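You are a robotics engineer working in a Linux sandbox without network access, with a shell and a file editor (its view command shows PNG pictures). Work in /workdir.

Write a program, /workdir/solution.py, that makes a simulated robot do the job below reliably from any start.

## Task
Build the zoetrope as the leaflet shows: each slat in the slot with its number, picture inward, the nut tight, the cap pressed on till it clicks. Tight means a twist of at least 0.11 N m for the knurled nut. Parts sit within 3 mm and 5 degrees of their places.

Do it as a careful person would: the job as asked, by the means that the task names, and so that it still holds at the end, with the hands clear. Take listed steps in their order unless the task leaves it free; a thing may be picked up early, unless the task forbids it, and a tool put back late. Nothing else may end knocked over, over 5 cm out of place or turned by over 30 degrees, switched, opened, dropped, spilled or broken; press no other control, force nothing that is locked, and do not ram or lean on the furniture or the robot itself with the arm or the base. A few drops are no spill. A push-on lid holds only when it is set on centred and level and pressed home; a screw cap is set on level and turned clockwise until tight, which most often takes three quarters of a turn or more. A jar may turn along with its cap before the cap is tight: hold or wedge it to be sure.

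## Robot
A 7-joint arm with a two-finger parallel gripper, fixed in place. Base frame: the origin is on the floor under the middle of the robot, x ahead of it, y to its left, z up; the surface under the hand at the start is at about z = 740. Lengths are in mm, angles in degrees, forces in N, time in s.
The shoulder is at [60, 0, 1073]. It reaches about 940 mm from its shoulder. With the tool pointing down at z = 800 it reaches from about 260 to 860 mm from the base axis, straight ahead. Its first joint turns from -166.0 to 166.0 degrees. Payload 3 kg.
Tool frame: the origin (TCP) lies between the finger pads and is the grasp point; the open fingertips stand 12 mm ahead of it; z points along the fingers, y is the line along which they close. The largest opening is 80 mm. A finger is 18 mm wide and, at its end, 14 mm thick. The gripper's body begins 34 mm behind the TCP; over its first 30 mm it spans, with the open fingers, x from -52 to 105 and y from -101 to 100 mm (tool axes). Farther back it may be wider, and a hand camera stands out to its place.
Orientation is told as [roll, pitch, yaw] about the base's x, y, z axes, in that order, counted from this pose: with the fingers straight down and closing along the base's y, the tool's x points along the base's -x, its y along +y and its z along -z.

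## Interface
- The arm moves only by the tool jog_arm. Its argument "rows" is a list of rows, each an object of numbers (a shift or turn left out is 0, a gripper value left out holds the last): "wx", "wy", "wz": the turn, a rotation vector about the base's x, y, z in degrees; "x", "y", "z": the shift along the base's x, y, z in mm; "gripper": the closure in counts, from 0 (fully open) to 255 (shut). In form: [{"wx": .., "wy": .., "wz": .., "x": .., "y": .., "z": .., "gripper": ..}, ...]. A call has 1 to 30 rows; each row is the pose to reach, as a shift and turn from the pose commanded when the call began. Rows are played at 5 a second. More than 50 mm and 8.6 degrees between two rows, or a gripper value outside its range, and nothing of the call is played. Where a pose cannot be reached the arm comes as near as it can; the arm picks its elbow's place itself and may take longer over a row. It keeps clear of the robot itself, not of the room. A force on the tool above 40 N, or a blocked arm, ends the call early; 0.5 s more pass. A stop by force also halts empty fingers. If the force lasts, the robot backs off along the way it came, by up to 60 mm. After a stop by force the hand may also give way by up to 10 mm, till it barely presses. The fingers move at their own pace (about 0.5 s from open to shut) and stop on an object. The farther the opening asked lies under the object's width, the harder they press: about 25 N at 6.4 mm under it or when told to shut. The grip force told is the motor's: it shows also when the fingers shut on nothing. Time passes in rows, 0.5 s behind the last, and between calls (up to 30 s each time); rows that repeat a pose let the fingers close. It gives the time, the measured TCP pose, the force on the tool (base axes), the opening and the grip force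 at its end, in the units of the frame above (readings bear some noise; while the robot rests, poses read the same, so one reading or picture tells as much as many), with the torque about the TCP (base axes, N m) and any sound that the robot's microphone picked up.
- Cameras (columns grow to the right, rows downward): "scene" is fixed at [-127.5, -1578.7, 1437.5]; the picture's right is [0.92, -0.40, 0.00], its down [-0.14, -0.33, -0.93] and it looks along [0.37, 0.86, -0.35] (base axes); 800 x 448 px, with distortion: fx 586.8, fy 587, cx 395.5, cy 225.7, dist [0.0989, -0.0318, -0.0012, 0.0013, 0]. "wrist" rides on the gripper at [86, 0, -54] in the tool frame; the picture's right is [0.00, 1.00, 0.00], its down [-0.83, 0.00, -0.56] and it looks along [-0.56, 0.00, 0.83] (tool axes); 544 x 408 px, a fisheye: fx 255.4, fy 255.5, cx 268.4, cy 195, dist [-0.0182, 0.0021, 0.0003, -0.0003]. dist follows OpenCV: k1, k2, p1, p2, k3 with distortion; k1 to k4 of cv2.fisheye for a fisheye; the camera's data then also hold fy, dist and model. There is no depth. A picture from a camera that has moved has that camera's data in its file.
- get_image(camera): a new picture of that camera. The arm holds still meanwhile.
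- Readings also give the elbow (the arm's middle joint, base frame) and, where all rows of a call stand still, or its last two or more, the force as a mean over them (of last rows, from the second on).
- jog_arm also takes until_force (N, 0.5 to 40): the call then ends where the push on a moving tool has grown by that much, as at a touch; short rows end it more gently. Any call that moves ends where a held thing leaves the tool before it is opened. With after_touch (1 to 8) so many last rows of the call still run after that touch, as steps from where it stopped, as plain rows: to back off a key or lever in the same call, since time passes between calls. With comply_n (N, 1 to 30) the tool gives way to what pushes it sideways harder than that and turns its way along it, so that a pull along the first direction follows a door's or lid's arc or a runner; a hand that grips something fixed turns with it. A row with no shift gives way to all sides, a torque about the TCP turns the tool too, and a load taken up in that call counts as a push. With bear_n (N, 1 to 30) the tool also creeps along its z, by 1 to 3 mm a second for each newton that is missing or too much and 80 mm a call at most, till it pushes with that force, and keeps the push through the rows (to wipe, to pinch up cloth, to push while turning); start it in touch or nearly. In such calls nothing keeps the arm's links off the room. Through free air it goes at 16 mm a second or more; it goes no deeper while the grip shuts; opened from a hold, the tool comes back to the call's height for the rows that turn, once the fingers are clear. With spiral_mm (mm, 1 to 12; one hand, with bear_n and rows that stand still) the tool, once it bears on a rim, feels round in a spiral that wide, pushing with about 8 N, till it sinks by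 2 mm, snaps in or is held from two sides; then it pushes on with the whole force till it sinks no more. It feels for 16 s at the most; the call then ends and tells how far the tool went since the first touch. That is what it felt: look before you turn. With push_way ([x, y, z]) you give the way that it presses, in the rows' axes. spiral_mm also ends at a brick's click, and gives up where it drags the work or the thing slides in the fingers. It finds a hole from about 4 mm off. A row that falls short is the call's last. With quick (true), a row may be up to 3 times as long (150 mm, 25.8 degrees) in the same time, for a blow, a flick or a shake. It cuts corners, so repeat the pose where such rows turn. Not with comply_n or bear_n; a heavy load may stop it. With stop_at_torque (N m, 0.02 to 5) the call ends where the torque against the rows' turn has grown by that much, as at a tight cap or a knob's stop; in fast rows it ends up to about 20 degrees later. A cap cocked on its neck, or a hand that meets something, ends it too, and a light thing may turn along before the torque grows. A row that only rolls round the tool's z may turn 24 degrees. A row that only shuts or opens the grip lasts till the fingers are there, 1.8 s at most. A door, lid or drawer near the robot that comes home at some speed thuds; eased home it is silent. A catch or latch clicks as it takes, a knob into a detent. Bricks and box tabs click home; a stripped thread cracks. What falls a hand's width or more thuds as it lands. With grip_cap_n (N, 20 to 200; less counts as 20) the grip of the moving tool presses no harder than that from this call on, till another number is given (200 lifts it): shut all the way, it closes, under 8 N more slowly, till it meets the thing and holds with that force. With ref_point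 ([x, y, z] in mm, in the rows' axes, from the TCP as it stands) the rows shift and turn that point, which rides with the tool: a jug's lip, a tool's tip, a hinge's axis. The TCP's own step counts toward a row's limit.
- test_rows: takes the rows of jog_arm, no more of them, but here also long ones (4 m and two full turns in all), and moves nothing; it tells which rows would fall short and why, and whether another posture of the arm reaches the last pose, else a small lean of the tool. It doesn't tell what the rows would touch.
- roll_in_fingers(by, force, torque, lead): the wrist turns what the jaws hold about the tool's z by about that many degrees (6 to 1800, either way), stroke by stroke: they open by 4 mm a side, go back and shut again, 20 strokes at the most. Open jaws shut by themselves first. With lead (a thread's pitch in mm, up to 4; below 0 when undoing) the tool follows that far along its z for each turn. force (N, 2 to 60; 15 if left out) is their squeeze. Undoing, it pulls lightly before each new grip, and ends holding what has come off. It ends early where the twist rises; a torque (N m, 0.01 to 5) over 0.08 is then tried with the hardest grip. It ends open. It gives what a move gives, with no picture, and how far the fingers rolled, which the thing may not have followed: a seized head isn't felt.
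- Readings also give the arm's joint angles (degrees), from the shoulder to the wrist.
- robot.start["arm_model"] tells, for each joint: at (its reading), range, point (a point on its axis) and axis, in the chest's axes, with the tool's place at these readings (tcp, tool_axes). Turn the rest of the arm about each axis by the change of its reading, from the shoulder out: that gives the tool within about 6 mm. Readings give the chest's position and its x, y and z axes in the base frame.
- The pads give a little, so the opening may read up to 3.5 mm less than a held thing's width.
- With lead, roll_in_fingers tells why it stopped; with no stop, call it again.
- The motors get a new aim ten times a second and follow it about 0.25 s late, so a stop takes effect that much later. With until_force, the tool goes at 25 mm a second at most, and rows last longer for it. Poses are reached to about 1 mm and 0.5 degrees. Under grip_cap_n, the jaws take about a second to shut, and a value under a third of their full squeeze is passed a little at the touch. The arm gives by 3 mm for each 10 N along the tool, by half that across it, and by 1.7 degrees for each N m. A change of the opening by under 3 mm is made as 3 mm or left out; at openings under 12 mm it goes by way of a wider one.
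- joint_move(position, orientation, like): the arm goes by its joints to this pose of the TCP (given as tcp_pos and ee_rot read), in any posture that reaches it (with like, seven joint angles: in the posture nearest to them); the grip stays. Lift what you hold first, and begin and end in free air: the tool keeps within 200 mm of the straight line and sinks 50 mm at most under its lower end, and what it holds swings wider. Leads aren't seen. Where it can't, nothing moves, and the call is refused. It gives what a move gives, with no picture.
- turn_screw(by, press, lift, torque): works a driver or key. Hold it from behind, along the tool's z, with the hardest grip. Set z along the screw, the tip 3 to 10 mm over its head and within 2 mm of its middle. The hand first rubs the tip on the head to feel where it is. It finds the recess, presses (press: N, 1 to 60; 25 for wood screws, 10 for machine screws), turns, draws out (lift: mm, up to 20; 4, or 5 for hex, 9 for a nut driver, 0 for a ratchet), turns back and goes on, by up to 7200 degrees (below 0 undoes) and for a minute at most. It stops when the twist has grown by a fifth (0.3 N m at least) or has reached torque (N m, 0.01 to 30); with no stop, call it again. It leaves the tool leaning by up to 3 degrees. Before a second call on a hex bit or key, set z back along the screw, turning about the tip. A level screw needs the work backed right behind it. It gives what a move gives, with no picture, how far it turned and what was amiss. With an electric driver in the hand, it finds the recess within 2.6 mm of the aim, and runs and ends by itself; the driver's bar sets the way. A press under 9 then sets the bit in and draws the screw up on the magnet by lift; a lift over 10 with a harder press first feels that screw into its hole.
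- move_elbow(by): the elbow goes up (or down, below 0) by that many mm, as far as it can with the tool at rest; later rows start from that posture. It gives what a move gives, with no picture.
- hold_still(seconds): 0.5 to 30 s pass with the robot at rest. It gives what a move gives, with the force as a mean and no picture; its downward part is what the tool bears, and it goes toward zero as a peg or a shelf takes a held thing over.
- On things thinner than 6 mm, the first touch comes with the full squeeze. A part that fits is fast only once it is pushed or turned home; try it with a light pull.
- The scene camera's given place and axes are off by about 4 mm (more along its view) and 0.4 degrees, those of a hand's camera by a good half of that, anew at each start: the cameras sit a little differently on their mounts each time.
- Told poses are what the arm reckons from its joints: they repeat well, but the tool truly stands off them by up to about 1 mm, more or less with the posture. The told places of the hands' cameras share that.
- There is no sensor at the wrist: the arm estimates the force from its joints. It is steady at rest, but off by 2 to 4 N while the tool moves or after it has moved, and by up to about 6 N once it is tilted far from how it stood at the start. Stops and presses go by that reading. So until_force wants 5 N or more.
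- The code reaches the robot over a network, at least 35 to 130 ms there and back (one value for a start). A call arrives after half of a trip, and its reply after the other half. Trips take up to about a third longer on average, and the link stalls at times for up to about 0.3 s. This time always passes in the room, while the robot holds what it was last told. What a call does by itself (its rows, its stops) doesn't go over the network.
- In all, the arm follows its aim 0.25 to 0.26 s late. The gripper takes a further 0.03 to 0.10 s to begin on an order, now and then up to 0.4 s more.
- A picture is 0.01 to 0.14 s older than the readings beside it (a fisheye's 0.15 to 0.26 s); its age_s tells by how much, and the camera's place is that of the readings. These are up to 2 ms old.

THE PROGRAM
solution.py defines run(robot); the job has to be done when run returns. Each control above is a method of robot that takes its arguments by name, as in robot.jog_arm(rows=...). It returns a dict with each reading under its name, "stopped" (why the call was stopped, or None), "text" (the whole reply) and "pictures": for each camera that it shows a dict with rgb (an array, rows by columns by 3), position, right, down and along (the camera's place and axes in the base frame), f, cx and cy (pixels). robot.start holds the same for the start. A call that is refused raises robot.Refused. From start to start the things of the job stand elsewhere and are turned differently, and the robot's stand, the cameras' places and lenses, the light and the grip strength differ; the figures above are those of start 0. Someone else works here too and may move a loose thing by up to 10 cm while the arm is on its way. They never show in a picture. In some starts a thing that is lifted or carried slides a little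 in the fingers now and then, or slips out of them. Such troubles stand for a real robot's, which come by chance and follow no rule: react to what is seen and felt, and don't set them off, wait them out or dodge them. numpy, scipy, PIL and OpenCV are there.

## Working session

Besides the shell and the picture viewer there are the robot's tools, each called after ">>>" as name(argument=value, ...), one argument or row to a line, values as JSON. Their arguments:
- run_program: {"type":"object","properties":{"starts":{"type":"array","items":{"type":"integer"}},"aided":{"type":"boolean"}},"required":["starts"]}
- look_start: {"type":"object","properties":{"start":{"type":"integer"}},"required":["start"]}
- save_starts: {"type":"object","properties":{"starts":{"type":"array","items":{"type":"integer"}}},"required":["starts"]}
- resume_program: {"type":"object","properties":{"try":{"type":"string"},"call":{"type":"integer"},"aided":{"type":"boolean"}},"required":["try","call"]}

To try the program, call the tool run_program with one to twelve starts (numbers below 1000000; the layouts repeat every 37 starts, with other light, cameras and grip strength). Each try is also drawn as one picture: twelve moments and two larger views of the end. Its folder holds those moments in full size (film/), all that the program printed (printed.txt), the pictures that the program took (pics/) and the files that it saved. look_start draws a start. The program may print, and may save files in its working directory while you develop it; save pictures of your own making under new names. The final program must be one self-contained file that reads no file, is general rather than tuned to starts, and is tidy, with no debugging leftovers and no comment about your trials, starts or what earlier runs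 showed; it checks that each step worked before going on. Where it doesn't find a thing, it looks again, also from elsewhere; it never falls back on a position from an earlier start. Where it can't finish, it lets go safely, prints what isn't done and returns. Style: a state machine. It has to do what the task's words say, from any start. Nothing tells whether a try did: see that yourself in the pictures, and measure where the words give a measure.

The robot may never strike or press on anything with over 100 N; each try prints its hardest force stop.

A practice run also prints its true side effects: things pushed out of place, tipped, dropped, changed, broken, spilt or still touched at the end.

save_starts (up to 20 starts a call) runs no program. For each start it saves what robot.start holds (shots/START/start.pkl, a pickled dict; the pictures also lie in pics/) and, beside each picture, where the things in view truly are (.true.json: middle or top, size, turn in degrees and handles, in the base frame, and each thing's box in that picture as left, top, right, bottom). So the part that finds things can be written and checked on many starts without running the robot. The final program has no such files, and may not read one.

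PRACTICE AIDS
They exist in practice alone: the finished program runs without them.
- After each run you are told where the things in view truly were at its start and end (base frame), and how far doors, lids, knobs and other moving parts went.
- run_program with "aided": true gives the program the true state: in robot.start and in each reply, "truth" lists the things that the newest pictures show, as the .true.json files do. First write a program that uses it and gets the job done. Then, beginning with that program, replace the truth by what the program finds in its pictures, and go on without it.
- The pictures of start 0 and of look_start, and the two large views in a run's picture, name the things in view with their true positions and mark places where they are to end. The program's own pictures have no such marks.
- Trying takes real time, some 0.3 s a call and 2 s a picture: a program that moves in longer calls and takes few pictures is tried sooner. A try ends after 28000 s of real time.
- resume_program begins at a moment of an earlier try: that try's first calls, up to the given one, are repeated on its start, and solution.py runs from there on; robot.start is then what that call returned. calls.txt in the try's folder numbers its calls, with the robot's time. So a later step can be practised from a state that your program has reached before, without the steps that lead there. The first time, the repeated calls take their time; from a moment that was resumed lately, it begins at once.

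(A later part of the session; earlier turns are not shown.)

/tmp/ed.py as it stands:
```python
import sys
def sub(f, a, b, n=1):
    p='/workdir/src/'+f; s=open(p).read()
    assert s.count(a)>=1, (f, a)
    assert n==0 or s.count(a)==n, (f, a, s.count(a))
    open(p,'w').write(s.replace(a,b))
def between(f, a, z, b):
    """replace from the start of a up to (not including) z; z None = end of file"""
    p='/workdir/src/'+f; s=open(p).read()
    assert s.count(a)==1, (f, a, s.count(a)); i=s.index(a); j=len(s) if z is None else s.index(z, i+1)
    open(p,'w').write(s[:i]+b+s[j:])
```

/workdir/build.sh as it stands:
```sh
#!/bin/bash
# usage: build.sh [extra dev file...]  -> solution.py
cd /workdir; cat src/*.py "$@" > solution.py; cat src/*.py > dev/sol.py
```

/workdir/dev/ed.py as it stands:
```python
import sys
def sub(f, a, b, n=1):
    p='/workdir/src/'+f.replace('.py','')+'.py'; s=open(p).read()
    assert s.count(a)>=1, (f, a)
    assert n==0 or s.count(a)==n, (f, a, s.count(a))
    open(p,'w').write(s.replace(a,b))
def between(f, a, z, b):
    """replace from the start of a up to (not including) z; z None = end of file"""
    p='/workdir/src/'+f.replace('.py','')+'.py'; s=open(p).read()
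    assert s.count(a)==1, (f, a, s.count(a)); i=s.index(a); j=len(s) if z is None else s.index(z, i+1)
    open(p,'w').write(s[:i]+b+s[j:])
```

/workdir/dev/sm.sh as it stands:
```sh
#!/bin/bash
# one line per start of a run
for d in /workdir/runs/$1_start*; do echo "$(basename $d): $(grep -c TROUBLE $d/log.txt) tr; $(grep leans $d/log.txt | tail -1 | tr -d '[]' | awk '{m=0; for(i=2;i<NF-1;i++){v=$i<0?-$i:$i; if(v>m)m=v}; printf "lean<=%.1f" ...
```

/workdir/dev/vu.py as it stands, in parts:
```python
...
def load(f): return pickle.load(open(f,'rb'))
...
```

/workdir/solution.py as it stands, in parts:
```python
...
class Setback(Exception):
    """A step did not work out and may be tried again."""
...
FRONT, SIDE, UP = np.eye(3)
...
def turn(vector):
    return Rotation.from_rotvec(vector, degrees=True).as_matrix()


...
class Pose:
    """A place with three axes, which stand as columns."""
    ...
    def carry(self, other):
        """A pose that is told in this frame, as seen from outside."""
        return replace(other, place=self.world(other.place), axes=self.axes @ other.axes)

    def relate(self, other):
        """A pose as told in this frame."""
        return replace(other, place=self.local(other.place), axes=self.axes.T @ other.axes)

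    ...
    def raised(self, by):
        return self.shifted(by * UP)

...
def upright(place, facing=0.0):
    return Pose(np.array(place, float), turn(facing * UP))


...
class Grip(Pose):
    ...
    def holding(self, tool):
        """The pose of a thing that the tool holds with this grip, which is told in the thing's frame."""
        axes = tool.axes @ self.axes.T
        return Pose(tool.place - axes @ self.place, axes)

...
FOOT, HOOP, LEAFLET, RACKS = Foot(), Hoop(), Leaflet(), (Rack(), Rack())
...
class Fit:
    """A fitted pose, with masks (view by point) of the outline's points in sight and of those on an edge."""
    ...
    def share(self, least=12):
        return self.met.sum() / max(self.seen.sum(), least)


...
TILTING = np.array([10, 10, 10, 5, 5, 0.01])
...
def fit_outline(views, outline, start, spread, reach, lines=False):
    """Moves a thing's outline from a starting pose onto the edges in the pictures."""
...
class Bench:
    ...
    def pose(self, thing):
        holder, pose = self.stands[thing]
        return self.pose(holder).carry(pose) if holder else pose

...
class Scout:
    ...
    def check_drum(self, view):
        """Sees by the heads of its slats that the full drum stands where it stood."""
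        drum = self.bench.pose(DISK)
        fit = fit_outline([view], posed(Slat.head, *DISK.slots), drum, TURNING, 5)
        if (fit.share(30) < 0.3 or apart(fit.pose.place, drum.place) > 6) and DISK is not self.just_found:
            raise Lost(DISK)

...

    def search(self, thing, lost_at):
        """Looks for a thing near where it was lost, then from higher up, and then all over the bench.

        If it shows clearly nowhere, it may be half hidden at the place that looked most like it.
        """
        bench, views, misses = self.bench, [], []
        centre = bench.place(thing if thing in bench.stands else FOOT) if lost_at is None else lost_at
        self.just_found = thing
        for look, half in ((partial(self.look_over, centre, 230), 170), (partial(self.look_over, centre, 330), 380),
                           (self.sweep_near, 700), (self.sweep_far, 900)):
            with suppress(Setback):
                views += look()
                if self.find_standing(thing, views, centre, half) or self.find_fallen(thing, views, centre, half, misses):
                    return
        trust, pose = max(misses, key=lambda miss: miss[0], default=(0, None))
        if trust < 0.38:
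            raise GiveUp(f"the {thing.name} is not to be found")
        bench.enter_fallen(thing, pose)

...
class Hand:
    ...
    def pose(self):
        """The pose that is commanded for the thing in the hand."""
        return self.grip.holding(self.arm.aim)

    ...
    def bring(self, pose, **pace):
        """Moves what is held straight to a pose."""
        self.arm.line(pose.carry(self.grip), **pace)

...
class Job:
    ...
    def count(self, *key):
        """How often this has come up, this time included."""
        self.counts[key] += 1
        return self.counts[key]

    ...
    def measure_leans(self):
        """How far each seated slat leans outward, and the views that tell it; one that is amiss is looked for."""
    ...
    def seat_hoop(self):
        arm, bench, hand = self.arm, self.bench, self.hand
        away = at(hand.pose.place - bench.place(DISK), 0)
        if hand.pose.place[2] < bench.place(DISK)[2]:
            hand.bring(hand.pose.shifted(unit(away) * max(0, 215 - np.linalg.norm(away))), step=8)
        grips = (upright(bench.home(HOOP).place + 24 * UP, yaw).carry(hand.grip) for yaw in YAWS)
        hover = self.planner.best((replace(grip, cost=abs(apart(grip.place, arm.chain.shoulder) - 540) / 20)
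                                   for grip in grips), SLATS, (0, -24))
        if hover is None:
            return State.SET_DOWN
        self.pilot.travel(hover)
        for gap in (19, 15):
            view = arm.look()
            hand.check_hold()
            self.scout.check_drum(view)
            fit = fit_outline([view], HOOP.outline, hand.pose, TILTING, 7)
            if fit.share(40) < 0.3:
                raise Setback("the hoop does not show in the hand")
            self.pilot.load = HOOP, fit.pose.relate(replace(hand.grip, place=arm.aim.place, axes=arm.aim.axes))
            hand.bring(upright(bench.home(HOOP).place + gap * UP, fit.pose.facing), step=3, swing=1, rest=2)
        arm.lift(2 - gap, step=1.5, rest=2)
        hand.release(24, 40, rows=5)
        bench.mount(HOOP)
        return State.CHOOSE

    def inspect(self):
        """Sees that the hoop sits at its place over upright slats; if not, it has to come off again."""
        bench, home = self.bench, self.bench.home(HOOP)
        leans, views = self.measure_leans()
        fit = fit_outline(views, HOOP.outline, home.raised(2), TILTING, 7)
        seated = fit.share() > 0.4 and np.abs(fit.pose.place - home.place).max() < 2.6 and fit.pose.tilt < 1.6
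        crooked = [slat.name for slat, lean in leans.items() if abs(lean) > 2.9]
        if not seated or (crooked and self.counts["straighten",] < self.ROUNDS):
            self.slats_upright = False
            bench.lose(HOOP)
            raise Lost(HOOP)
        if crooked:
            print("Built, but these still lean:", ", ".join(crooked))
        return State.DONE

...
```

```bash
cd /workdir/dev; for r in 052 053 054 057; do ./sm.sh $r | awk '{print $1,$4}' | tr '\n' ' '; echo; done; grep -h '   hoop' ../runs/05[2-7]*/log.txt | awk '{print $NF}' | sort | tr '\n' ' '
```

```text
052_start112: lean<=0.6; 052_start113: ; 052_start114: lean<=0.8; 052_start115: lean<=0.2; 052_start116: lean<=4.2; 052_start117: ; 052_start118: lean<=1.0; 052_start119: ; 052_start120: lean<=4.8; 052_start121: lean<=1.2; 052_start122: lean<=2.0; 052_start123: lean<=0.5; 
053_start124: lean<=1.0; 053_start125: lean<=1.7; 053_start126: lean<=0.5; 053_start127: lean<=1.0; 053_start128: lean<=0.8; 053_start129: lean<=0.5; 053_start130: lean<=0.8; 053_start131: lean<=0.5; 053_start132: lean<=0.8; 053_start133: lean<=0.5; 053_start134: lean<=0.5; 053_start135: lean<=0.8; 
054_start136: lean<=0.8; 054_start137: lean<=0.8; 054_start138: lean<=1.0; 054_start139: lean<=4.0; 054_start140: ; 054_start141: lean<=0.8; 054_start142: lean<=1.2; 054_start143: lean<=0.5; 054_start144: lean<=0.8; 054_start145: lean<=0.5; 054_start146: lean<=1.0; 054_start147: lean<=1.0; 
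057_start148: lean<=0.5; 057_start149: lean<=0.7; 057_start150: lean<=1.0; 057_start151: lean<=0.8; 057_start152: lean<=0.8; 057_start153: lean<=1.0; 057_start154: lean<=1.0; 057_start155: lean<=0.5; 057_start156: lean<=2.5; 057_start157: lean<=1.0; 057_start158: lean<=0.5; 057_start159: lean<=0.5; 
0.76 0.77 0.79 0.79 0.80 0.81 0.81 0.82 0.82 0.83 0.83 0.83 0.83 0.84 0.84 0.84 0.84 0.85 0.85 0.85 0.85 0.85 0.85 0.86 0.86 0.87 0.88 0.88 0.88 0.88 0.88 0.88 0.89 0.90 0.90 0.90 0.90 0.90 0.90 0.90 0.90 0.91 0.91 0.91 0.91 0.91 0.92 0.92 0.93 0.93 0.93 0.94 0.95 0.95 0.96 0.96 0.96 0.97 
```

```bash
cd /workdir/dev; python3 - <<'E'
from ed import *
sub('90_job', '''            self.scout.check_drum(view)
            fit = fit_outline([view], HOOP.outline, hand.pose, TILTING, 7)
            if fit.share(40) < 0.3:
                raise Setback("the hoop does not show in the hand")
            self.pilot.load = HOOP, fit.pose.relate(replace(hand.grip, place=arm.aim.place, axes=arm.aim.axes))
            hand.bring(upright(bench.home(HOOP).place + gap * UP, fit.pose.facing), step=3, swing=1, rest=2)
''', '''            self.scout.check_drum(view)
            self.scout.measure_hoop(view)
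            hand.bring(upright(bench.home(HOOP).place + gap * UP, hand.pose.facing), step=3, swing=1, rest=2)
''')
sub('78_scout', '''    def search(self, thing, lost_at):''', '''    def measure_hoop(self, view):
        """Corrects the grip by how the hoop shows in the hand, where its far side may droop or rise."""
        grip, tool = self.pilot.load[1], self.arm.aim
        guesses = (grip.holding(tool.carry(Pose(0 * UP, turn(droop * FRONT)))) for droop in (0, 1.5, -1.5, 3, -3))
        fit = max((fit_outline([view], HOOP.outline, guess, TILTING, 7) for guess in guesses), key=Fit.share)
        if fit.share(40) < 0.3:
            raise Setback("the hoop does not show in the hand")
        self.pilot.load = HOOP, fit.pose.relate(replace(grip, place=tool.place, axes=tool.axes))

    def search(self, thing, lost_at):''')
sub('90_job', '''        """Sees that the hoop sits at its place over upright slats; if not, it has to come off again."""
        bench, home = self.bench, self.bench.home(HOOP)
        leans, views = self.measure_leans()
        fit = fit_outline(views, HOOP.outline, home.raised(2), TILTING, 7)
        seated = fit.share() > 0.4 and np.abs(fit.pose.place - home.place).max() < 2.6 and fit.pose.tilt < 1.6
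        crooked = [slat.name for slat, lean in leans.items() if abs(lean) > 2.9]
''', '''        """Sees that the hoop sits at its place over upright slats; if not, it has to come off again.

        The first few times, it asks for a good margin.
        """
        leans, views = self.measure_leans()
        bench, home = self.bench, self.bench.home(HOOP)
        most_off, most_lean = (1.8, 2.2) if self.count("inspect") < 4 else (2.7, 2.9)
        fit = fit_outline(views, HOOP.outline, home.raised(2), TILTING, 7)
        seated = fit.share() > 0.4 and np.linalg.norm(fit.pose.place - home.place) < most_off and fit.pose.tilt < 1.6
        crooked = [slat.name for slat, lean in leans.items() if abs(lean) > most_lean]
''')
E
cd ..; ./build.sh dev/rec.py; python3 -c "import ast;ast.parse(open('solution.py').read())"; awk 'length>120{print FILENAME":"FNR": "length}' src/*.py
```

```text
src/15_kit.py:171: 121
src/15_kit.py:302: 121
src/65_hunt.py:26: 121
src/78_scout.py:276: 122
src/80_plan.py:49: 121
src/80_plan.py:106: 122
```

```bash
cd /workdir; cat src/80_plan.py src/65_hunt.py
```

```text
# ---------------------------------------------------------------- thinking ahead

YAWS = np.arange(0, 360, 15.0)


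def from_above(grip):
    return grip.axes[2, 2] < -0.52 and abs(grip.axes[2, 1]) < 0.48


class Planner:
    """Works out where to take hold and where to put things, on the bench as it is or as it will be."""

    def __init__(self, arm, bench):
        self.arm, self.bench, self.pilot = arm, bench, Pilot(arm, bench)

    def on(self, bench):
        return Planner(self.arm, bench)

    def best(self, grips, without, rises, **demands):
        """The best of some grips, with a small liking for those that turn the hand least."""
        grips = [grip.dearer(angle_between(self.arm.aim.axes, grip.axes) / 60) for grip in grips if from_above(grip)]
        return self.pilot.choose(grips, without, rises, **demands)

    def grip(self, thing, grips=None, **demands):
        """The best grip on a thing where it is; fingers that shut along a slope are disliked."""
        pose = self.bench.pose(thing)
        ground = max(self.bench.table, pose.world(thing.points)[:, 2].min())
        grips = [pose.carry(grip).over(ground) for grip in (thing.grips if grips is None else grips)]
        return self.best([grip.dearer(400 * abs(grip.axes[2, 1])) for grip in grips], (thing,), (0, thing.rise),
                         **demands)

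    def true_grip(self, thing, **demands):
        return self.grip(thing, [grip for grip in thing.grips if grip.true], **demands)

    def is_handy(self, thing):
        """Whether there will be a good grip on a thing when its turn has come; a slat may be taken before that."""
        return self.on(self.bench.before(SLATS[0] if thing in SLATS else thing)).true_grip(thing, least=7) is not None

    def gets_cramped(self, slat):
        """Whether a slat had better go to another slot of a rack now, before the drum's wall grows up beside it."""
        later = self.on(self.bench.before(slat)).true_grip(slat, least=7)
        if later and later.cost < 50:
            return False
        grip = self.suited_grip(slat, (grip for grip in slat.grips if grip.true), self.free_slot)
        return grip is not None and (later is None or grip.cost < later.cost - 25)

    def fits_home(self, slat, grip):
        """Whether it is a slat's turn, and it can go into its slot with this grip as the drum stands."""
        return slat is self.bench.next and bool(self.pilot.choose([self.bench.home(slat).carry(grip)], (slat,), (0, 25)))

    def suited_grip(self, slat, grips, suits):
        """The best of some grips on a slat that passes a test, to which it is told in the slat's frame."""
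        pose = self.bench.pose(slat)
        return self.grip(slat, grips, accept=lambda grip: suits(slat, pose.relate(grip)))

    def direct_grip(self, slat):
        return self.suited_grip(slat, (grip for grip in slat.grips if grip.true), self.fits_home)

    def passing_grip(self, slat):
        """A grip with which a slat can be stood in some slot, or else be laid down in another way."""
        return self.suited_grip(slat, filter(from_above, slat.grips), self.free_slot) or self.grip(slat)

    def easy_slats(self, facings):
        """For each facing of the drum, how many of the next slats could go in without turning it."""
        bench, counts = self.bench, np.zeros(len(facings), int)
        for count, slat in enumerate(slat for slat in bench.left if slat in SLATS and bench.knows(slat)):
            sides = ([grip for grip in slat.grips if grip.true and side * grip.axes[0, 1] > 0] for side in (1, -1))
            grips = [bench.pose(slat).relate(grip) for grip in map(partial(self.grip, slat), sides) if grip]
            for i in np.flatnonzero(counts == count):
                slots = [upright(bench.home(DISK).place, facings[i] + by).carry(HOMES[slat][1]) for by in (-5, 5)]
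                counts[i] += any(self.pilot.reaches(slot.carry(grip) for slot in slots)
                                 for grip in grips or slat.straight)
        return counts

    def walled_in(self, facing):
        """How many slats would have no straight grip once the first three stand in a drum that faces this way."""
        bench = self.bench.before(SLATS[3]).imagined(DISK, upright(self.bench.place(FOOT), facing))
        return sum(not self.on(bench).grip(slat, slat.straight, least=7) for slat in SLATS[3:])

    def over_spindle(self, part, grip):
        """The tool's pose that holds a part over the spindle's tip; the disk is turned to suit its slats."""
        tip = self.bench.pose(FOOT).world((Foot.SPINDLE + 14) * UP)
        grips = [replace(upright(tip, yaw).carry(grip), cost=0) for yaw in YAWS]
        if part is DISK:
            costs = 8 * (12 - self.easy_slats(YAWS)) + [50 * self.walled_in(facing) for facing in YAWS]
        else:
            costs = [abs(wrap(grip.facing - self.arm.chain.azimuth(tip) - 225)) / 10 for grip in grips]
        return self.best(map(Grip.dearer, grips, costs), (FOOT, *STACK), (0, -65 if part.slides else -20))

    def free_spot(self, thing, grip):
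        """The tool's pose that puts a thing on the bench where there will be a good grip on it.

        It is held as it rests, or else tipped so little, or so little above the bench, that it settles that way.
        """
        bench = self.bench
        space = bench.clearances() - np.abs(thing.points - thing.middle).max()
        costs = np.linalg.norm(bench.free_spots - self.arm.aim.place, axis=1) + 20 * np.clip(60 - space, 0, None)

        def is_roomy(spot):
            return self.on(bench.before(thing).imagined(thing, upright(spot))).grip(thing, thing.straight, least=14)

        def leaves_handy(down):
            later = self.on(bench.imagined(thing, grip.holding(down)))
            return thing not in SLATS or later.grip(thing, filter(from_above, thing.grips), least=7)

        spots = list(islice(filter(is_roomy, [bench.free_spots[i] for i in np.argsort(costs) if space[i] > 15][::3]), 12))
        ways = product(range(len(thing.rests)), thing.tips, (0, 4))
        for order, tip, gap in sorted(ways, key=lambda way: 4.5 * way[0] + abs(way[1]) + way[2]):
            way = thing.lying(gap * UP, turn(thing.rests[order]) @ turn(tip * grip.axes[:, 1])).carry(grip)
            if not from_above(way) or way.place[2] < 2 + box_depth(HAND, way.axes):
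                continue
            for spot in spots:
                downs = (upright(spot, yaw).carry(replace(way, cost=0)) for yaw in YAWS)
                down = self.best(downs, (), (0, 45), least=2, accept=leaves_handy)
                if down:
                    return down
        return None

    def free_slot(self, slat, grip):
        """The holder and the slot for a slat held with this grip: its own, or one that it can be taken from again."""
        bench = self.bench
        if self.fits_home(slat, grip):
            return HOMES[slat]
        for holder in (DISK, *RACKS) if slat is bench.next else RACKS:
            for slot in bench.free_slots(holder):
                pose = bench.pose(holder).carry(slot)
                if (self.pilot.choose([pose.carry(grip)], (slat,), (0, 40), least=7)
                        and self.on(bench.imagined(slat, pose).before(slat)).grip(slat, slat.straight, least=7)):
                    return holder, slot
        return None

    def drum_turn(self, turns):
        """The first of these turns that can be made by a slat in the drum, with that slat and its grip."""
        drum = self.bench.pose(DISK)
        for by, slat in product(turns, self.bench.slats_in(DISK)[::-1]):
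            arc = [drum.spun(angle) for angle in np.linspace(0, by, int(abs(by) / 10) + 2)]
            grip = self.grip(slat, slat.straight,
                             accept=lambda grip: self.pilot.reaches(pose.carry(drum.relate(grip)) for pose in arc))
            if grip:
                return by, slat, grip
        return None

    def slides(self, thing):
        """The ways, as rows of shifts, along which a thing can slide to where it can be gripped; the shortest first."""
        bench, pose = self.bench, self.bench.pose(thing)
        points, solids = pose.world(thing.points), bench.solids((thing,))
        low, inside = cKDTree(solids[solids[:, 2] < bench.table + 30, :2]), cKDTree(bench.free_spots[:, :2])

        def crowding(shift):
            return np.maximum(10 - low.query((points + shift)[:, :2])[0], 0).sum()

        def outside(shift):
            return inside.query((pose.world(thing.middle) + shift)[:2])[0]

        grips = [grip for grip in thing.grips if from_above(pose.carry(grip))]
        ways, reached, farthest = [[0 * UP]], {(0, 0, 0)}, outside(0) + 20
        for way in ways:
            moved, crowded = self.on(bench.imagined(thing, pose.shifted(way[-1]))), crowding(way[-1])
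            if len(way) > 2 and not crowded and moved.grip(thing, grips[::len(grips) // 100 + 1], least=14):
                yield way
            for shift in way[-1] + lattice([0, 14, -14], [0, 14, -14], 0) * (len(way) < 18):
                if tuple(shift) not in reached and crowding(shift) <= crowded and outside(shift) < farthest:
                    reached.add(tuple(shift))
                    ways.append([*way, shift])

    def drag(self, thing):
        """The way of the shut fingers that press on a thing and slide it, as a whole or its first half for now."""
        pose = self.bench.pose(thing)
        points = pose.world(thing.points)
        tops = (at(spot, points[np.hypot(*(points - spot).T[:2]) < 15, 2].max())
                for spot in pose.world(thing.middle * [[1], [0.4], [1.6]]))
        pokes = (Grip.poke(top, yaw, lean).dearer(apart(top, pose.world(thing.middle)))
                 for top, yaw, lean in product(tops, YAWS, (0, 15, -15, 30, -30, 45)))
        pokes = [poke for poke in pokes if self.pilot.choose([poke], (thing,), (0, 30))]
        ways = list(islice(self.slides(thing), 0, 24, 3)) if pokes else []
        for way in ways + [way[:len(way) // 2 + 1] for way in ways]:
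            poke = self.best(pokes, (thing,), (0,), accept=lambda poke: all(
                self.pilot.choose([poke.shifted(shift)], (thing,)) for shift in way[::-1]))
            if poke:
                return [poke.shifted(shift) for shift in way]
        return None

    def rack_shift(self, thing, dragged):
        """A short drag of a rack that makes a thing handy, with the slat and the grip to drag it by."""
        bench = self.bench
        racks = [rack for rack in RACKS if apart(bench.place(rack), bench.place(thing)) < 290]
        for length, rack, direction in product((16, 24, 32, 42), racks, range(0, 360, 30)):
            by, slats = length * heading(direction) - dragged[rack], bench.slats_in(rack)
            after = self.on(bench.imagined(rack, bench.pose(rack).shifted(by)))
            if not (self.has_way(rack, by) and (after.is_handy(thing) if thing in SLATS else after.grip(thing, least=6))
                    and all(map(after.is_handy, slats))):
                continue
            for slat in sorted(slats, key=lambda slat: apart(bench.place(slat), bench.place(rack))):
                grip = self.grip(slat, slat.straight, least=7,
                                 accept=lambda grip: after.pilot.choose([grip.shifted(by)], (slat,), (0, 45)))
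                if grip:
                    return by, slat, grip
        return None

    def has_way(self, rack, by):
        """Whether a rack with its slats can slide so far without meeting anything, now or later."""
        bench, load = self.bench, (rack, *self.bench.slats_in(rack))
        others = cKDTree(np.r_[bench.solids(load), bench.before(HOOP).solids(load)])
        points = np.concatenate([bench.pose(thing).world(thing.points) for thing in load])
        gaps = [others.query(points + share * by)[0].min() for share in (0, 0.33, 0.67, 1)]
        return min(gaps) > min(gaps[0] - 1, 6)


# ---------------------------------------------------------------- finding a thing that has fallen

def paint_evidence(view, thing, wood):
    """For each pixel and each paint of a thing: 1 where it shows that paint, 0 for another of them, else -1.

    In the shade a tint may be deeper than it is in the light.
    """
    tone = tone_of(view.rgb) - wood
    bare, light = likeness(tone, "wood"), np.log(view.rgb.max(2) + 4)
    if thing in SLATS:
        shade = np.average(light, weights=bare ** 4 + 1e-6) - light
        dark = np.clip((shade - 0.45 - 0.45 * bare) / 0.3, 0, 1)
        layers = [dark * (1 - likeness(tone, "green")), (1 - dark) * likeness(tone, "grey"),
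                  (1 - bare) * np.clip(2 - hue_error(rainbow(view.rgb) / 2, thing.hue) / 10, 0, 1)]
    else:
        layers = [likeness(np.minimum(tone, [0.8, 0.65, 9]), thing.tint)]
    layers = np.stack([blur(layer.astype(np.float32), 0.7) for layer in layers], -1)
    return layers + np.minimum(layers.sum(-1, keepdims=True), 1) - 1


def pixel_weights(view, solids, wood):
    """How much each pixel counts: less off the bench or on a known thing, and nothing on the hand."""
    pixels = np.mgrid[:view.rgb.shape[1], :view.rgb.shape[0]].T
    weights = np.full(pixels.shape[:2], 0.15, np.float32)
    bare = (blur(likeness(tone_of(view.rgb) - wood, "wood"), 2) > 0.6).astype(np.uint8)
    for patch in sorted(cv2.findContours(bare, cv2.RETR_EXTERNAL, cv2.CHAIN_APPROX_SIMPLE)[0], key=cv2.contourArea)[-1:]:
        cv2.fillConvexPoly(weights, cv2.convexHull(patch), 1.0)
    radii = 8 * view.focal[0] / np.linalg.norm(solids - view.origin, axis=1)
    for pixel, radius in zip(view.pixels(solids).round().astype(int).tolist(), radii):
        cv2.circle(weights, pixel, int(radius), 0.3, -1)
    return weights * view.sample(view.origin + 300 * view.rays(pixels))[1]


class Hunt:
    """Looks for a thing that may lie in any way, by how well its skin matches the paints that some views show."""

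    def __init__(self, thing, views, bench):
        self.thing, self.views, self.bench = thing, views, bench
        self.chance = np.random.default_rng(0)
        self.weights = [pixel_weights(view, bench.solids((thing,)), bench.wood) for view in views]
        self.evidence = [paint_evidence(view, thing, bench.wood) * weights[..., None]
                         for view, weights in zip(views, self.weights)]

    def seeds(self, centre, half, shoulder):
        """The places over the bench that look most like some paint of it in all views."""
        plan = Plan(self.views, at(centre, self.bench.table), half + 100, 4, self.bench.wood)
        over_bench = plan.ring_mean(plan.tint("wood"), 0, 130) > 0.3
        over_bench &= plan.within(centre, half) & ~plan.within(shoulder, 240)
        grids, alike = plan.grid + lattice(0, 0, [5, 20, 40, 65, 90, 120])[:, None, None], 0
        for view, evidence in zip(self.views, self.evidence):
            values, shown = view.sample(grids, blur(evidence.max(2), min(self.thing.box[0, 3] / 5, 4)))
            alike = alike + values * shown
        return [grids[alike.argmax(0)[cell]][cell] for cell in plan.peaks(alike.max(0) * over_bench, 0.1, 45, 5)]

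    def score(self, middles, axes):
        """For each of many poses, the area of skin that matches less that which does not, and the area in sight."""
        points, normals, paints = self.thing.skin
        points = middles[:, None] + (points - self.thing.middle) @ axes.transpose(0, 2, 1)
        normals, matched, seen = normals @ axes.transpose(0, 2, 1), 0, 0
        for view, weights, evidence in zip(self.views, self.weights, self.evidence):
            pixels = np.clip(view.pixels(points).round(), 0, np.array(weights.shape[::-1]) - 1).astype(int)
            areas = np.maximum((normals * unit(view.origin - middles)[:, None]).sum(2), 0)
            matched += (areas * evidence[pixels[..., 1], pixels[..., 0], paints]).sum(1)
            seen += (areas * weights[pixels[..., 1], pixels[..., 0]]).sum(1)
        return matched, seen

    def flipped(self, middles, axes):
        flips = turn(np.array(self.thing.flips))
        return np.repeat(middles, len(flips), 0), (axes[:, None] @ flips).reshape(-1, 3, 3)

    def climb(self, seed):
        """The best pose near a seed, by keeping the best of many and shaking them less and less."""
        body = self.thing.points - self.thing.middle
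        middles, axes = np.tile(seed, (3000, 1)), Rotation.random(3000, self.chance).as_matrix()
        for shake in np.geomspace(0.35, 0.015, 16):
            steps = shake * self.chance.uniform(0, 1, (len(middles), 1))
            middles = middles + np.abs(body).max() * steps * self.chance.normal(size=middles.shape)
            axes = turn(90 * steps * self.chance.normal(size=middles.shape)) @ axes
            middles[:, 2] = np.maximum(middles[:, 2], self.bench.table - (axes[:, 2] @ body.T).min(1))
            strayed = np.linalg.norm(middles - seed, axis=1) > np.abs(body).max() + 10
            best = np.argsort(1e5 * strayed - self.score(middles, axes)[0])[:60]
            flips = self.flipped(middles[best], axes[best])
            middles, axes = (np.r_[np.repeat(all_[best], 12, 0), more] for all_, more in zip((middles, axes), flips))
        return Pose(middles[0] - axes[0] @ self.thing.middle, axes[0])

    def judge(self, fit, leeway=0.0):
        """How far a fit can be trusted, up to 1, and its pose turned the right way round."""
        thing = self.thing
        middles, axes = self.flipped(fit.pose.world(thing.middle)[None], fit.pose.axes[None])
        matched, seen = self.score(middles, axes)
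        matches = matched / (seen + 1)
        best = np.argmax(matches + 0.1 * (thing in STACK) * axes[:, 2, 2])
        taken = any(np.linalg.norm(self.bench.pose(other).world(other.middle) - middles[0]) < 9
                    for other in ORDER if other is not thing and self.bench.knows(other))
        trust = fit.share(60) * min((matches[best] + leeway) / 0.6, 1) * (not taken)
        return trust, Pose(middles[0] - axes[best] @ thing.middle, axes[best])

    def best(self, guesses, seeds, leeway=0.0):
        """What judge tells of the fits from some guesses and from the poses near some seeds, the most trusted first."""
        fits = (fit_outline(self.views, self.thing.outline, guess, FREE, 4)
                for guess in (*guesses, *map(self.climb, seeds)))
        return sorted((self.judge(fit, leeway) for fit in fits), key=lambda verdict: -verdict[0])

    def confirm(self, guess):
        """What judge tells of the best fit near a guess.

        A round part more likely lies in a stance than not, and its gloss hides much of its tint from close by.
        """
        middle, leeway = self.thing.middle, 0.6 * bool(self.thing.stances)
        trust, pose = self.best([guess], [guess.world(middle)] * 3, leeway)[0]
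        if self.thing.stances:
            verdict = self.judge(fit_stance(self.views, self.thing, self.bench.ground(pose.world(middle))), leeway)
            if verdict[0] > 0.75 * trust:
                return verdict
        return trust, pose
```

```bash
cd /workdir; cat src/20_view.py src/40_calib.py src/60_spot.py
```

```text
# ---------------------------------------------------------------- pictures

@dataclass
class Shot:
    """A picture of the wrist camera, with the tool's pose and opening."""
    picture: dict
    tool: Pose
    gap: float


class View:
    """A shot with the camera's errors taken out: its mount's shift and turn, and a bias of its told place."""

    def __init__(self, shot, errors):
        picture = shot.picture
        axes = np.stack([picture["right"], picture["down"], picture["along"]], 1)
        self.shot = shot
        self.origin = np.asarray(picture["position"], float) + axes @ errors[:3] - errors[6:9]
        self.axes = axes @ turn(errors[3:6])
        self.focal = np.array([picture["f"], picture["fy"]])
        self.middle = np.array([picture["cx"], picture["cy"]])

    @cached_property
    def rgb(self):
        return self.shot.picture["rgb"].astype(np.float32)

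    def _stretch(self, angle):
        k, s = self.shot.picture["dist"], angle * angle
        return 1 + s * (k[0] + s * (k[1] + s * (k[2] + s * k[3])))

    def pixels(self, points):
        local = (np.asarray(points, float) - self.origin) @ self.axes
        off = np.hypot(local[..., 0], local[..., 1]) + 1e-9
        angle = np.arctan2(off, local[..., 2])
        return self.middle + self.focal * local[..., :2] * (angle * self._stretch(angle) / off)[..., None]

    def rays(self, pixels):
        flat = (np.asarray(pixels, float) - self.middle) / self.focal
        bent = np.hypot(flat[..., 0], flat[..., 1]) + 1e-12
        angle = bent
        for _ in range(5):
            angle = bent / self._stretch(angle)
        local = np.concatenate([flat * (np.sin(angle) / bent)[..., None], np.cos(angle)[..., None]], -1)
        return local @ self.axes.T

    def on_level(self, pixels, z):
        rays = self.rays(pixels)
        return self.origin + rays * ((z - self.origin[2]) / rays[..., 2])[..., None]

    def behind_hand(self, points):
        """Which points the palm or a finger hides."""
        eye = self.shot.tool.local(self.origin)
        x, y, z = np.moveaxis((points - self.origin) @ self.shot.tool.axes, -1, 0)
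        front = (eye[0] - 9) / np.maximum(-x, 1e-6)
        back = np.minimum(front * (eye[0] + 9) / (eye[0] - 9), 1)
        depth, half = eye[2] + front * z, self.shot.gap / 2
        finger = ((depth < 14) & (abs(eye[1] + back * y) > half - 1.5 + 5 * (eye[2] + back * z < -7))
                  & (abs(eye[1] + front * y) < half + 17 + 0.75 * np.clip(-2 - depth, 0, 18)))
        return (front < 1) & (finger | (depth < -29))

    def sample(self, points, image=None):
        """The colours at these points, and which of them are in sight."""
        pixels = self.pixels(points)
        grid = pixels.astype(np.float32).reshape(-1, pixels.shape[-2], 2)
        image = self.rgb if image is None else image
        values = cv2.remap(image, grid, None, cv2.INTER_LINEAR, borderMode=cv2.BORDER_REPLICATE)
        shown = ((pixels > 1) & (pixels < np.array(image.shape[1::-1]) - 2)).all(-1)
        shown &= np.linalg.norm((pixels - self.middle) / self.focal, axis=-1) < 1.05
        return values.reshape(pixels.shape[:-1] + image.shape[2:]), shown & ~self.behind_hand(points)


def level_grid(centre, z, half, step):
    """Points of a level square; rows run along x and columns along y."""
    ticks = np.arange(-round(half / step), round(half / step) + 1) * step
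    x, y = np.meshgrid(centre[0] + ticks, centre[1] + ticks, indexing="ij")
    return np.stack([x, y, np.full_like(x, z, float)], -1)


def blur(image, sigma):
    return cv2.GaussianBlur(image, (0, 0), sigma)


# ---------------------------------------------------------------- camera calibration

def match_patches(views, centre, z, half, search, ring):
    """Pairs of pixels that show the same mark on a level ring round the centre."""
    grid = level_grid(centre, z, half, 1.0)
    radius = np.hypot(grid[..., 0] - centre[0], grid[..., 1] - centre[1])
    patch, margin = 12, 13 + search
    usable = (radius > ring[0]) & (radius < ring[1])
    usable &= np.pad(np.ones(np.array(radius.shape) - 2 * margin, bool), margin)
    plans, seen = [], []
    for view in views:
        plan, shown = view.sample(grid, np.log(view.rgb.mean(2) + 8))
        shown &= np.linalg.norm(grid - view.origin, axis=-1) < 1.7 * (view.origin[2] - z)
        plans.append(blur(plan, 1.2) - blur(plan, 5))
        seen.append(usable & (cv2.erode(shown.astype(np.uint8), np.ones((25, 25))) > 0))
    pairs = []
    for a, plan in enumerate(plans):
        corners = cv2.goodFeaturesToTrack(plan, 80, 0.002, 14, mask=seen[a].astype(np.uint8), blockSize=7)
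        for u, v in [] if corners is None else corners[:, 0].astype(int):
            mark = plan[v - patch:v + patch + 1, u - patch:u + patch + 1]
            for b in (b for b in range(a + 1, len(plans)) if seen[b][v, u]):
                wide = patch + search
                fit = cv2.matchTemplate(plans[b][v - wide:v + wide + 1, u - wide:u + wide + 1], mark,
                                        cv2.TM_CCOEFF_NORMED)
                _, best, _, (j, i) = cv2.minMaxLoc(fit)
                if best < 0.75 or min(i, j) == 0 or max(i, j) == 2 * search:
                    continue
                n = fit[i - 1:i + 2, j - 1:j + 2]
                mixed = (n[2, 2] + n[0, 0] - n[2, 0] - n[0, 2]) / 4
                curve = np.array([[n[2, 1] + n[0, 1] - 2 * best, mixed], [mixed, n[1, 2] + n[1, 0] - 2 * best]])
                if np.linalg.eigvalsh(-curve)[0] < 0.02:
                    continue
                slope = np.array([n[2, 1] - n[0, 1], n[1, 2] - n[1, 0]]) / 2
                peak = np.array([i, j]) - search - np.linalg.solve(curve, slope)
                pairs.append((a, b, z, *views[a].pixels(grid[v, u]), *views[b].pixels(grid[v, u] + [*peak, 0])))
    return pairs


def place_bias(shots):
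    """By how much the camera's told places stand off the arm's readings, level."""
    slopes = np.vstack([np.c_[np.eye(3)[:, :2], shot.tool.axes] for shot in shots])
    offsets = np.concatenate([shot.picture["position"] - shot.tool.place for shot in shots])
    return np.r_[np.linalg.lstsq(slopes, offsets, rcond=None)[0][:2], 0]


def calibrate(shots, centre, table):
    """The camera's errors and the table's height that make these shots of the disk agree.

    Also tells the median disagreement that is left, in mm.
    """
    unknown, bias = np.zeros(9), place_bias(shots)
    spread = np.array([30, 30, 30, 3, 3, 3, 30, 10, 10.0])
    for search, scale in ((13, 1.0), (4, 0.3)):
        views = [View(shot, np.r_[unknown[:6], bias]) for shot in shots]
        level = table + unknown[6]
        pairs = np.array(match_patches(views, centre, level + Disk.FLOOR, 100, search, (35, 68))
                         + match_patches(views, centre, level, 230, search, (125, 260)))
        if len(pairs) < 100:
            return np.zeros(9), table, np.inf
        heights = pairs[:, 2] - level

        def spots(x, which, pixels):
            normal = np.array([x[7] / 1000, x[8] / 1000, 1])
            found = np.empty((len(pairs), 2))
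            for k, shot in enumerate(shots):
                view, mine = View(shot, np.r_[x[:6], bias]), which == k
                rays = view.rays(pixels[mine])
                depth = ((at(centre, table + x[6]) - view.origin) @ normal + heights[mine]) / (rays @ normal)
                found[mine] = (view.origin + rays * depth[:, None])[:, :2]
            return found

        def misfit(x):
            gaps = spots(x, pairs[:, 0], pairs[:, 3:5]) - spots(x, pairs[:, 1], pairs[:, 5:7])
            return np.r_[gaps.ravel(), x / spread]

        result = least_squares(misfit, unknown, loss="cauchy", f_scale=scale)
        unknown = result.x
    return np.r_[unknown[:6], bias], table + unknown[6], float(np.median(np.abs(result.fun)))


# ---------------------------------------------------------------- spotting things by colour

# Red over green and green over blue, as logarithms, against the bench's wood.
TINTS = {"wood": (0.0, 0.0), "brown": (0.29, -0.09), "grey": (-0.18, -0.40), "green": (-0.53, -0.26),
         "red": (0.70, -0.28), "brass": (0.07, 0.55)}


def tone_of(colours):
    """Red over green, green over blue, and brightness, all as logarithms."""
    r, g, b = np.moveaxis(np.log(colours + 4), -1, 0)
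    return np.stack([r - g, g - b, g], -1)


def wood_tone(views, disk):
    """The tone of the bench round the disk."""
    points = disk.world(np.stack([ring(radius, 0, 72) for radius in (115, 125, 135)]))
    return np.median(np.concatenate([tone_of(c[shown]) for c, shown in (view.sample(points) for view in views)]), 0)


def likeness(tone, tint):
    """How much a tone, told against the bench's wood, looks like a tint and like no other."""
    near = {name: np.exp(-((tone[..., 0] - a) ** 2 + (tone[..., 1] - b) ** 2) / (0.008 + 0.09 * (a * a + b * b)))
            for name, (a, b) in TINTS.items()}
    return near[tint] / (sum(near.values()) + 0.03)


def rainbow(colours):
    """Hue as the angle of a complex number, and saturation as its size."""
    return (colours @ np.exp(2j * np.pi * np.arange(3) / 3)) / (colours.sum(-1) + 20)


class Plan:
    """What several views show on a level square."""

    def __init__(self, views, centre, half, step, wood=np.zeros(3)):
        self.grid, self.step, self.wood = level_grid(centre, centre[2], half, step), step, wood.astype(np.float32)
        self.layers = []
        for view in views:
            colours, shown = view.sample(self.grid)
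            steep = unit(view.origin - self.grid)[..., 2]
            self.layers.append((colours, (shown * np.clip(steep - 0.4, 0, 1) ** 2).astype(np.float32)))

    def mean(self, measure):
        """The views' weighted mean of a measure of colour."""
        return sum(w * measure(c) for c, w in self.layers) / (sum(w for _, w in self.layers) + 0.01)

    def tint(self, name):
        return self.mean(lambda colours: likeness(tone_of(colours) - self.wood, name))

    def darker(self, than):
        return self.mean(lambda colours: np.clip((self.wood[2] - than - np.log(colours.max(-1) + 4)) / 0.4, 0, 1))

    def bare(self):
        """Where some view shows the bench's wood."""
        return np.max([(w > 0) * likeness(tone_of(c) - self.wood, "wood") for c, w in self.layers], 0)

    def within(self, place, radius):
        return np.hypot(self.grid[..., 0] - place[0], self.grid[..., 1] - place[1]) < radius

    def ring_mean(self, image, inner, outer, twist=0):
        """The mean over a ring round each cell, optionally unwinding a phase that goes round with it."""
        reach = int(outer / self.step)
        x, y = np.mgrid[-reach:reach + 1, -reach:reach + 1] * self.step
        kernel = ((np.hypot(x, y) >= inner) & (np.hypot(x, y) <= outer)).astype(float)
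        if twist:
            return fftconvolve(image, kernel * np.exp(1j * twist * np.arctan2(-y, -x)) / kernel.sum(), "same")
        return cv2.filter2D(image.astype(np.float32), -1, kernel / kernel.sum())

    def peaks(self, score, least, spacing, most=4):
        """The cells where a score is best, best first."""
        score, found = score.copy(), []
        while len(found) < most and score.max() > least:
            found.append(np.unravel_index(score.argmax(), score.shape))
            score[self.within(self.grid[found[-1]], spacing)] = least
        return found

    def match(self, layers, facings, least, most):
        """The poses at which a pattern of boxes fits best.

        A layer is an image with its boxes: weight, depth from and to, width from and to.
        """
        reach = int(max(np.abs(boxes)[:, 1:].max() for _, boxes in layers) * 1.1 / self.step)
        x, y = np.mgrid[-reach:reach + 1, -reach:reach + 1] * self.step
        scores = np.zeros((len(facings), *self.grid.shape[:2]), np.float32)
        for score, (c, s, _) in zip(scores, heading(facings)):
            u, v = c * x + s * y, c * y - s * x
            for image, boxes in layers:
                masks = [(weight, (u >= u0) & (u <= u1) & (v >= v0) & (v <= v1)) for weight, u0, u1, v0, v1 in boxes]
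                score += cv2.filter2D(image.astype(np.float32), -1, sum(w * m / m.sum() for w, m in masks))
        return [upright(self.grid[cell], facings[scores.argmax(0)[cell]])
                for cell in self.peaks(scores.max(0), least, 200, most)]


def spot_disk(plan):
    """Places where the disk's ring of hues shows, best first."""
    swirl = plan.ring_mean(plan.mean(rainbow), 28, 78, twist=1)
    return [plan.grid[cell] for cell in plan.peaks(abs(swirl), 0.12, 100, 2)]


def slot_one(views, centre):
    """The heading of slot 1 that fits the hues round the middle of the disk's floor best."""
    angles = np.arange(0, 360, 2.0)
    points = centre + np.arange(36, 76, 6.0)[:, None, None] * heading(angles)
    hues = sum((rainbow(colours) * shown).sum(0) for colours, shown in (view.sample(points) for view in views))
    sector = np.round((angles[:, None] - angles) / 30).astype(int) % 12
    return angles[(np.exp(-1j * np.radians(Slat.HUES[sector])) @ hues).real.argmax()]


def sectors_agree(views, disk, filled):
    """Whether the hues of the sectors in sight fit the disk's pose better than any other with the same lines."""
    hues = 0
    for view in views:
        points, _, shows = DISK.floor(disk.local(view.origin), 0, filled)
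        colours, shown = view.sample(disk.world(points))
        hues = hues + (rainbow(colours) * (shows & shown)).reshape(-1, 12).sum(0)
    return np.argmax([(np.exp(-1j * np.radians(np.roll(Slat.HUES, by))) @ hues).real for by in range(12)]) == 0


def spot_round(plan, tint, inner, outer, least, masked=False):
    """Places where a ring or disc of this tint stands out from what is round it, best first."""
    alike = plan.tint(tint)
    score = plan.ring_mean(alike, inner, 0.9 * outer) - plan.ring_mean(alike, outer + 6, outer + 18)
    return [plan.grid[cell] for cell in plan.peaks(np.where(masked, 0, score), least, max(outer, 25))]


def spot_racks(plan, facing, filled=Rack.slots):
    """Rows of black slat heads that face roughly this way."""
    boxes = [(1 / len(filled), -3, 3, slot.place[1] - 18, slot.place[1] + 18) for slot in filled]
    boxes += [(-0.5, 14, 26, -150, 150), (-0.5, -26, -14, -150, 150),
              (-0.2, -3, 3, 164, 200), (-0.2, -3, 3, -200, -164)]
    return plan.match([(plan.darker(0.35), boxes)], facing + np.arange(-44, 45, 1.5), 0.15, 4)


def spot_leaflet(plan, facing):
    """The leaflet, by its pale patch with wood round it."""
    bare, half = plan.bare(), Leaflet.WIDTH / 2
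    patch = (-50, -2, -half, half)
    round_it = [(1, 2, 24, -half, half), (0.5, -50, 10, half + 4, half + 30), (0.5, -50, 10, -half - 30, -half - 4)]
    return plan.match([((1 - bare) * plan.tint("grey"), [(1, *patch)]), (bare, [(-1, *patch), *round_it])],
                      facing + np.arange(-44, 45, 2.0), 1.7, 1)


def ball_colour(views, slat):
    """The colour, as by rainbow, of the ball on a slat with this pose; 0 where no view faces it."""
    heights = np.arange(Slat.PANEL_BOTTOM + 4, Slat.PANEL_TOP - 3, 1.5)
    points = slat.world(lattice(Slat.THICK / 2, np.arange(-4, 5, 2), heights).reshape(5, -1, 3))
    total, weight = 0j, 1e-3
    for view in views:
        squareness = unit(view.origin - points[0, 0]) @ slat.axes[:, 0]
        colours, shown = view.sample(points)
        if squareness > 0.2 and shown.all():
            hues = rainbow(colours).mean(0)
            total += squareness ** 2 * hues[np.argsort(abs(hues))[-7:]].mean()
            weight += squareness ** 2
    return total / weight


def hue_error(colour, hue):
    return np.where(abs(colour) < 0.08, 180, abs(wrap(np.angle(colour, deg=True) - hue)))
```

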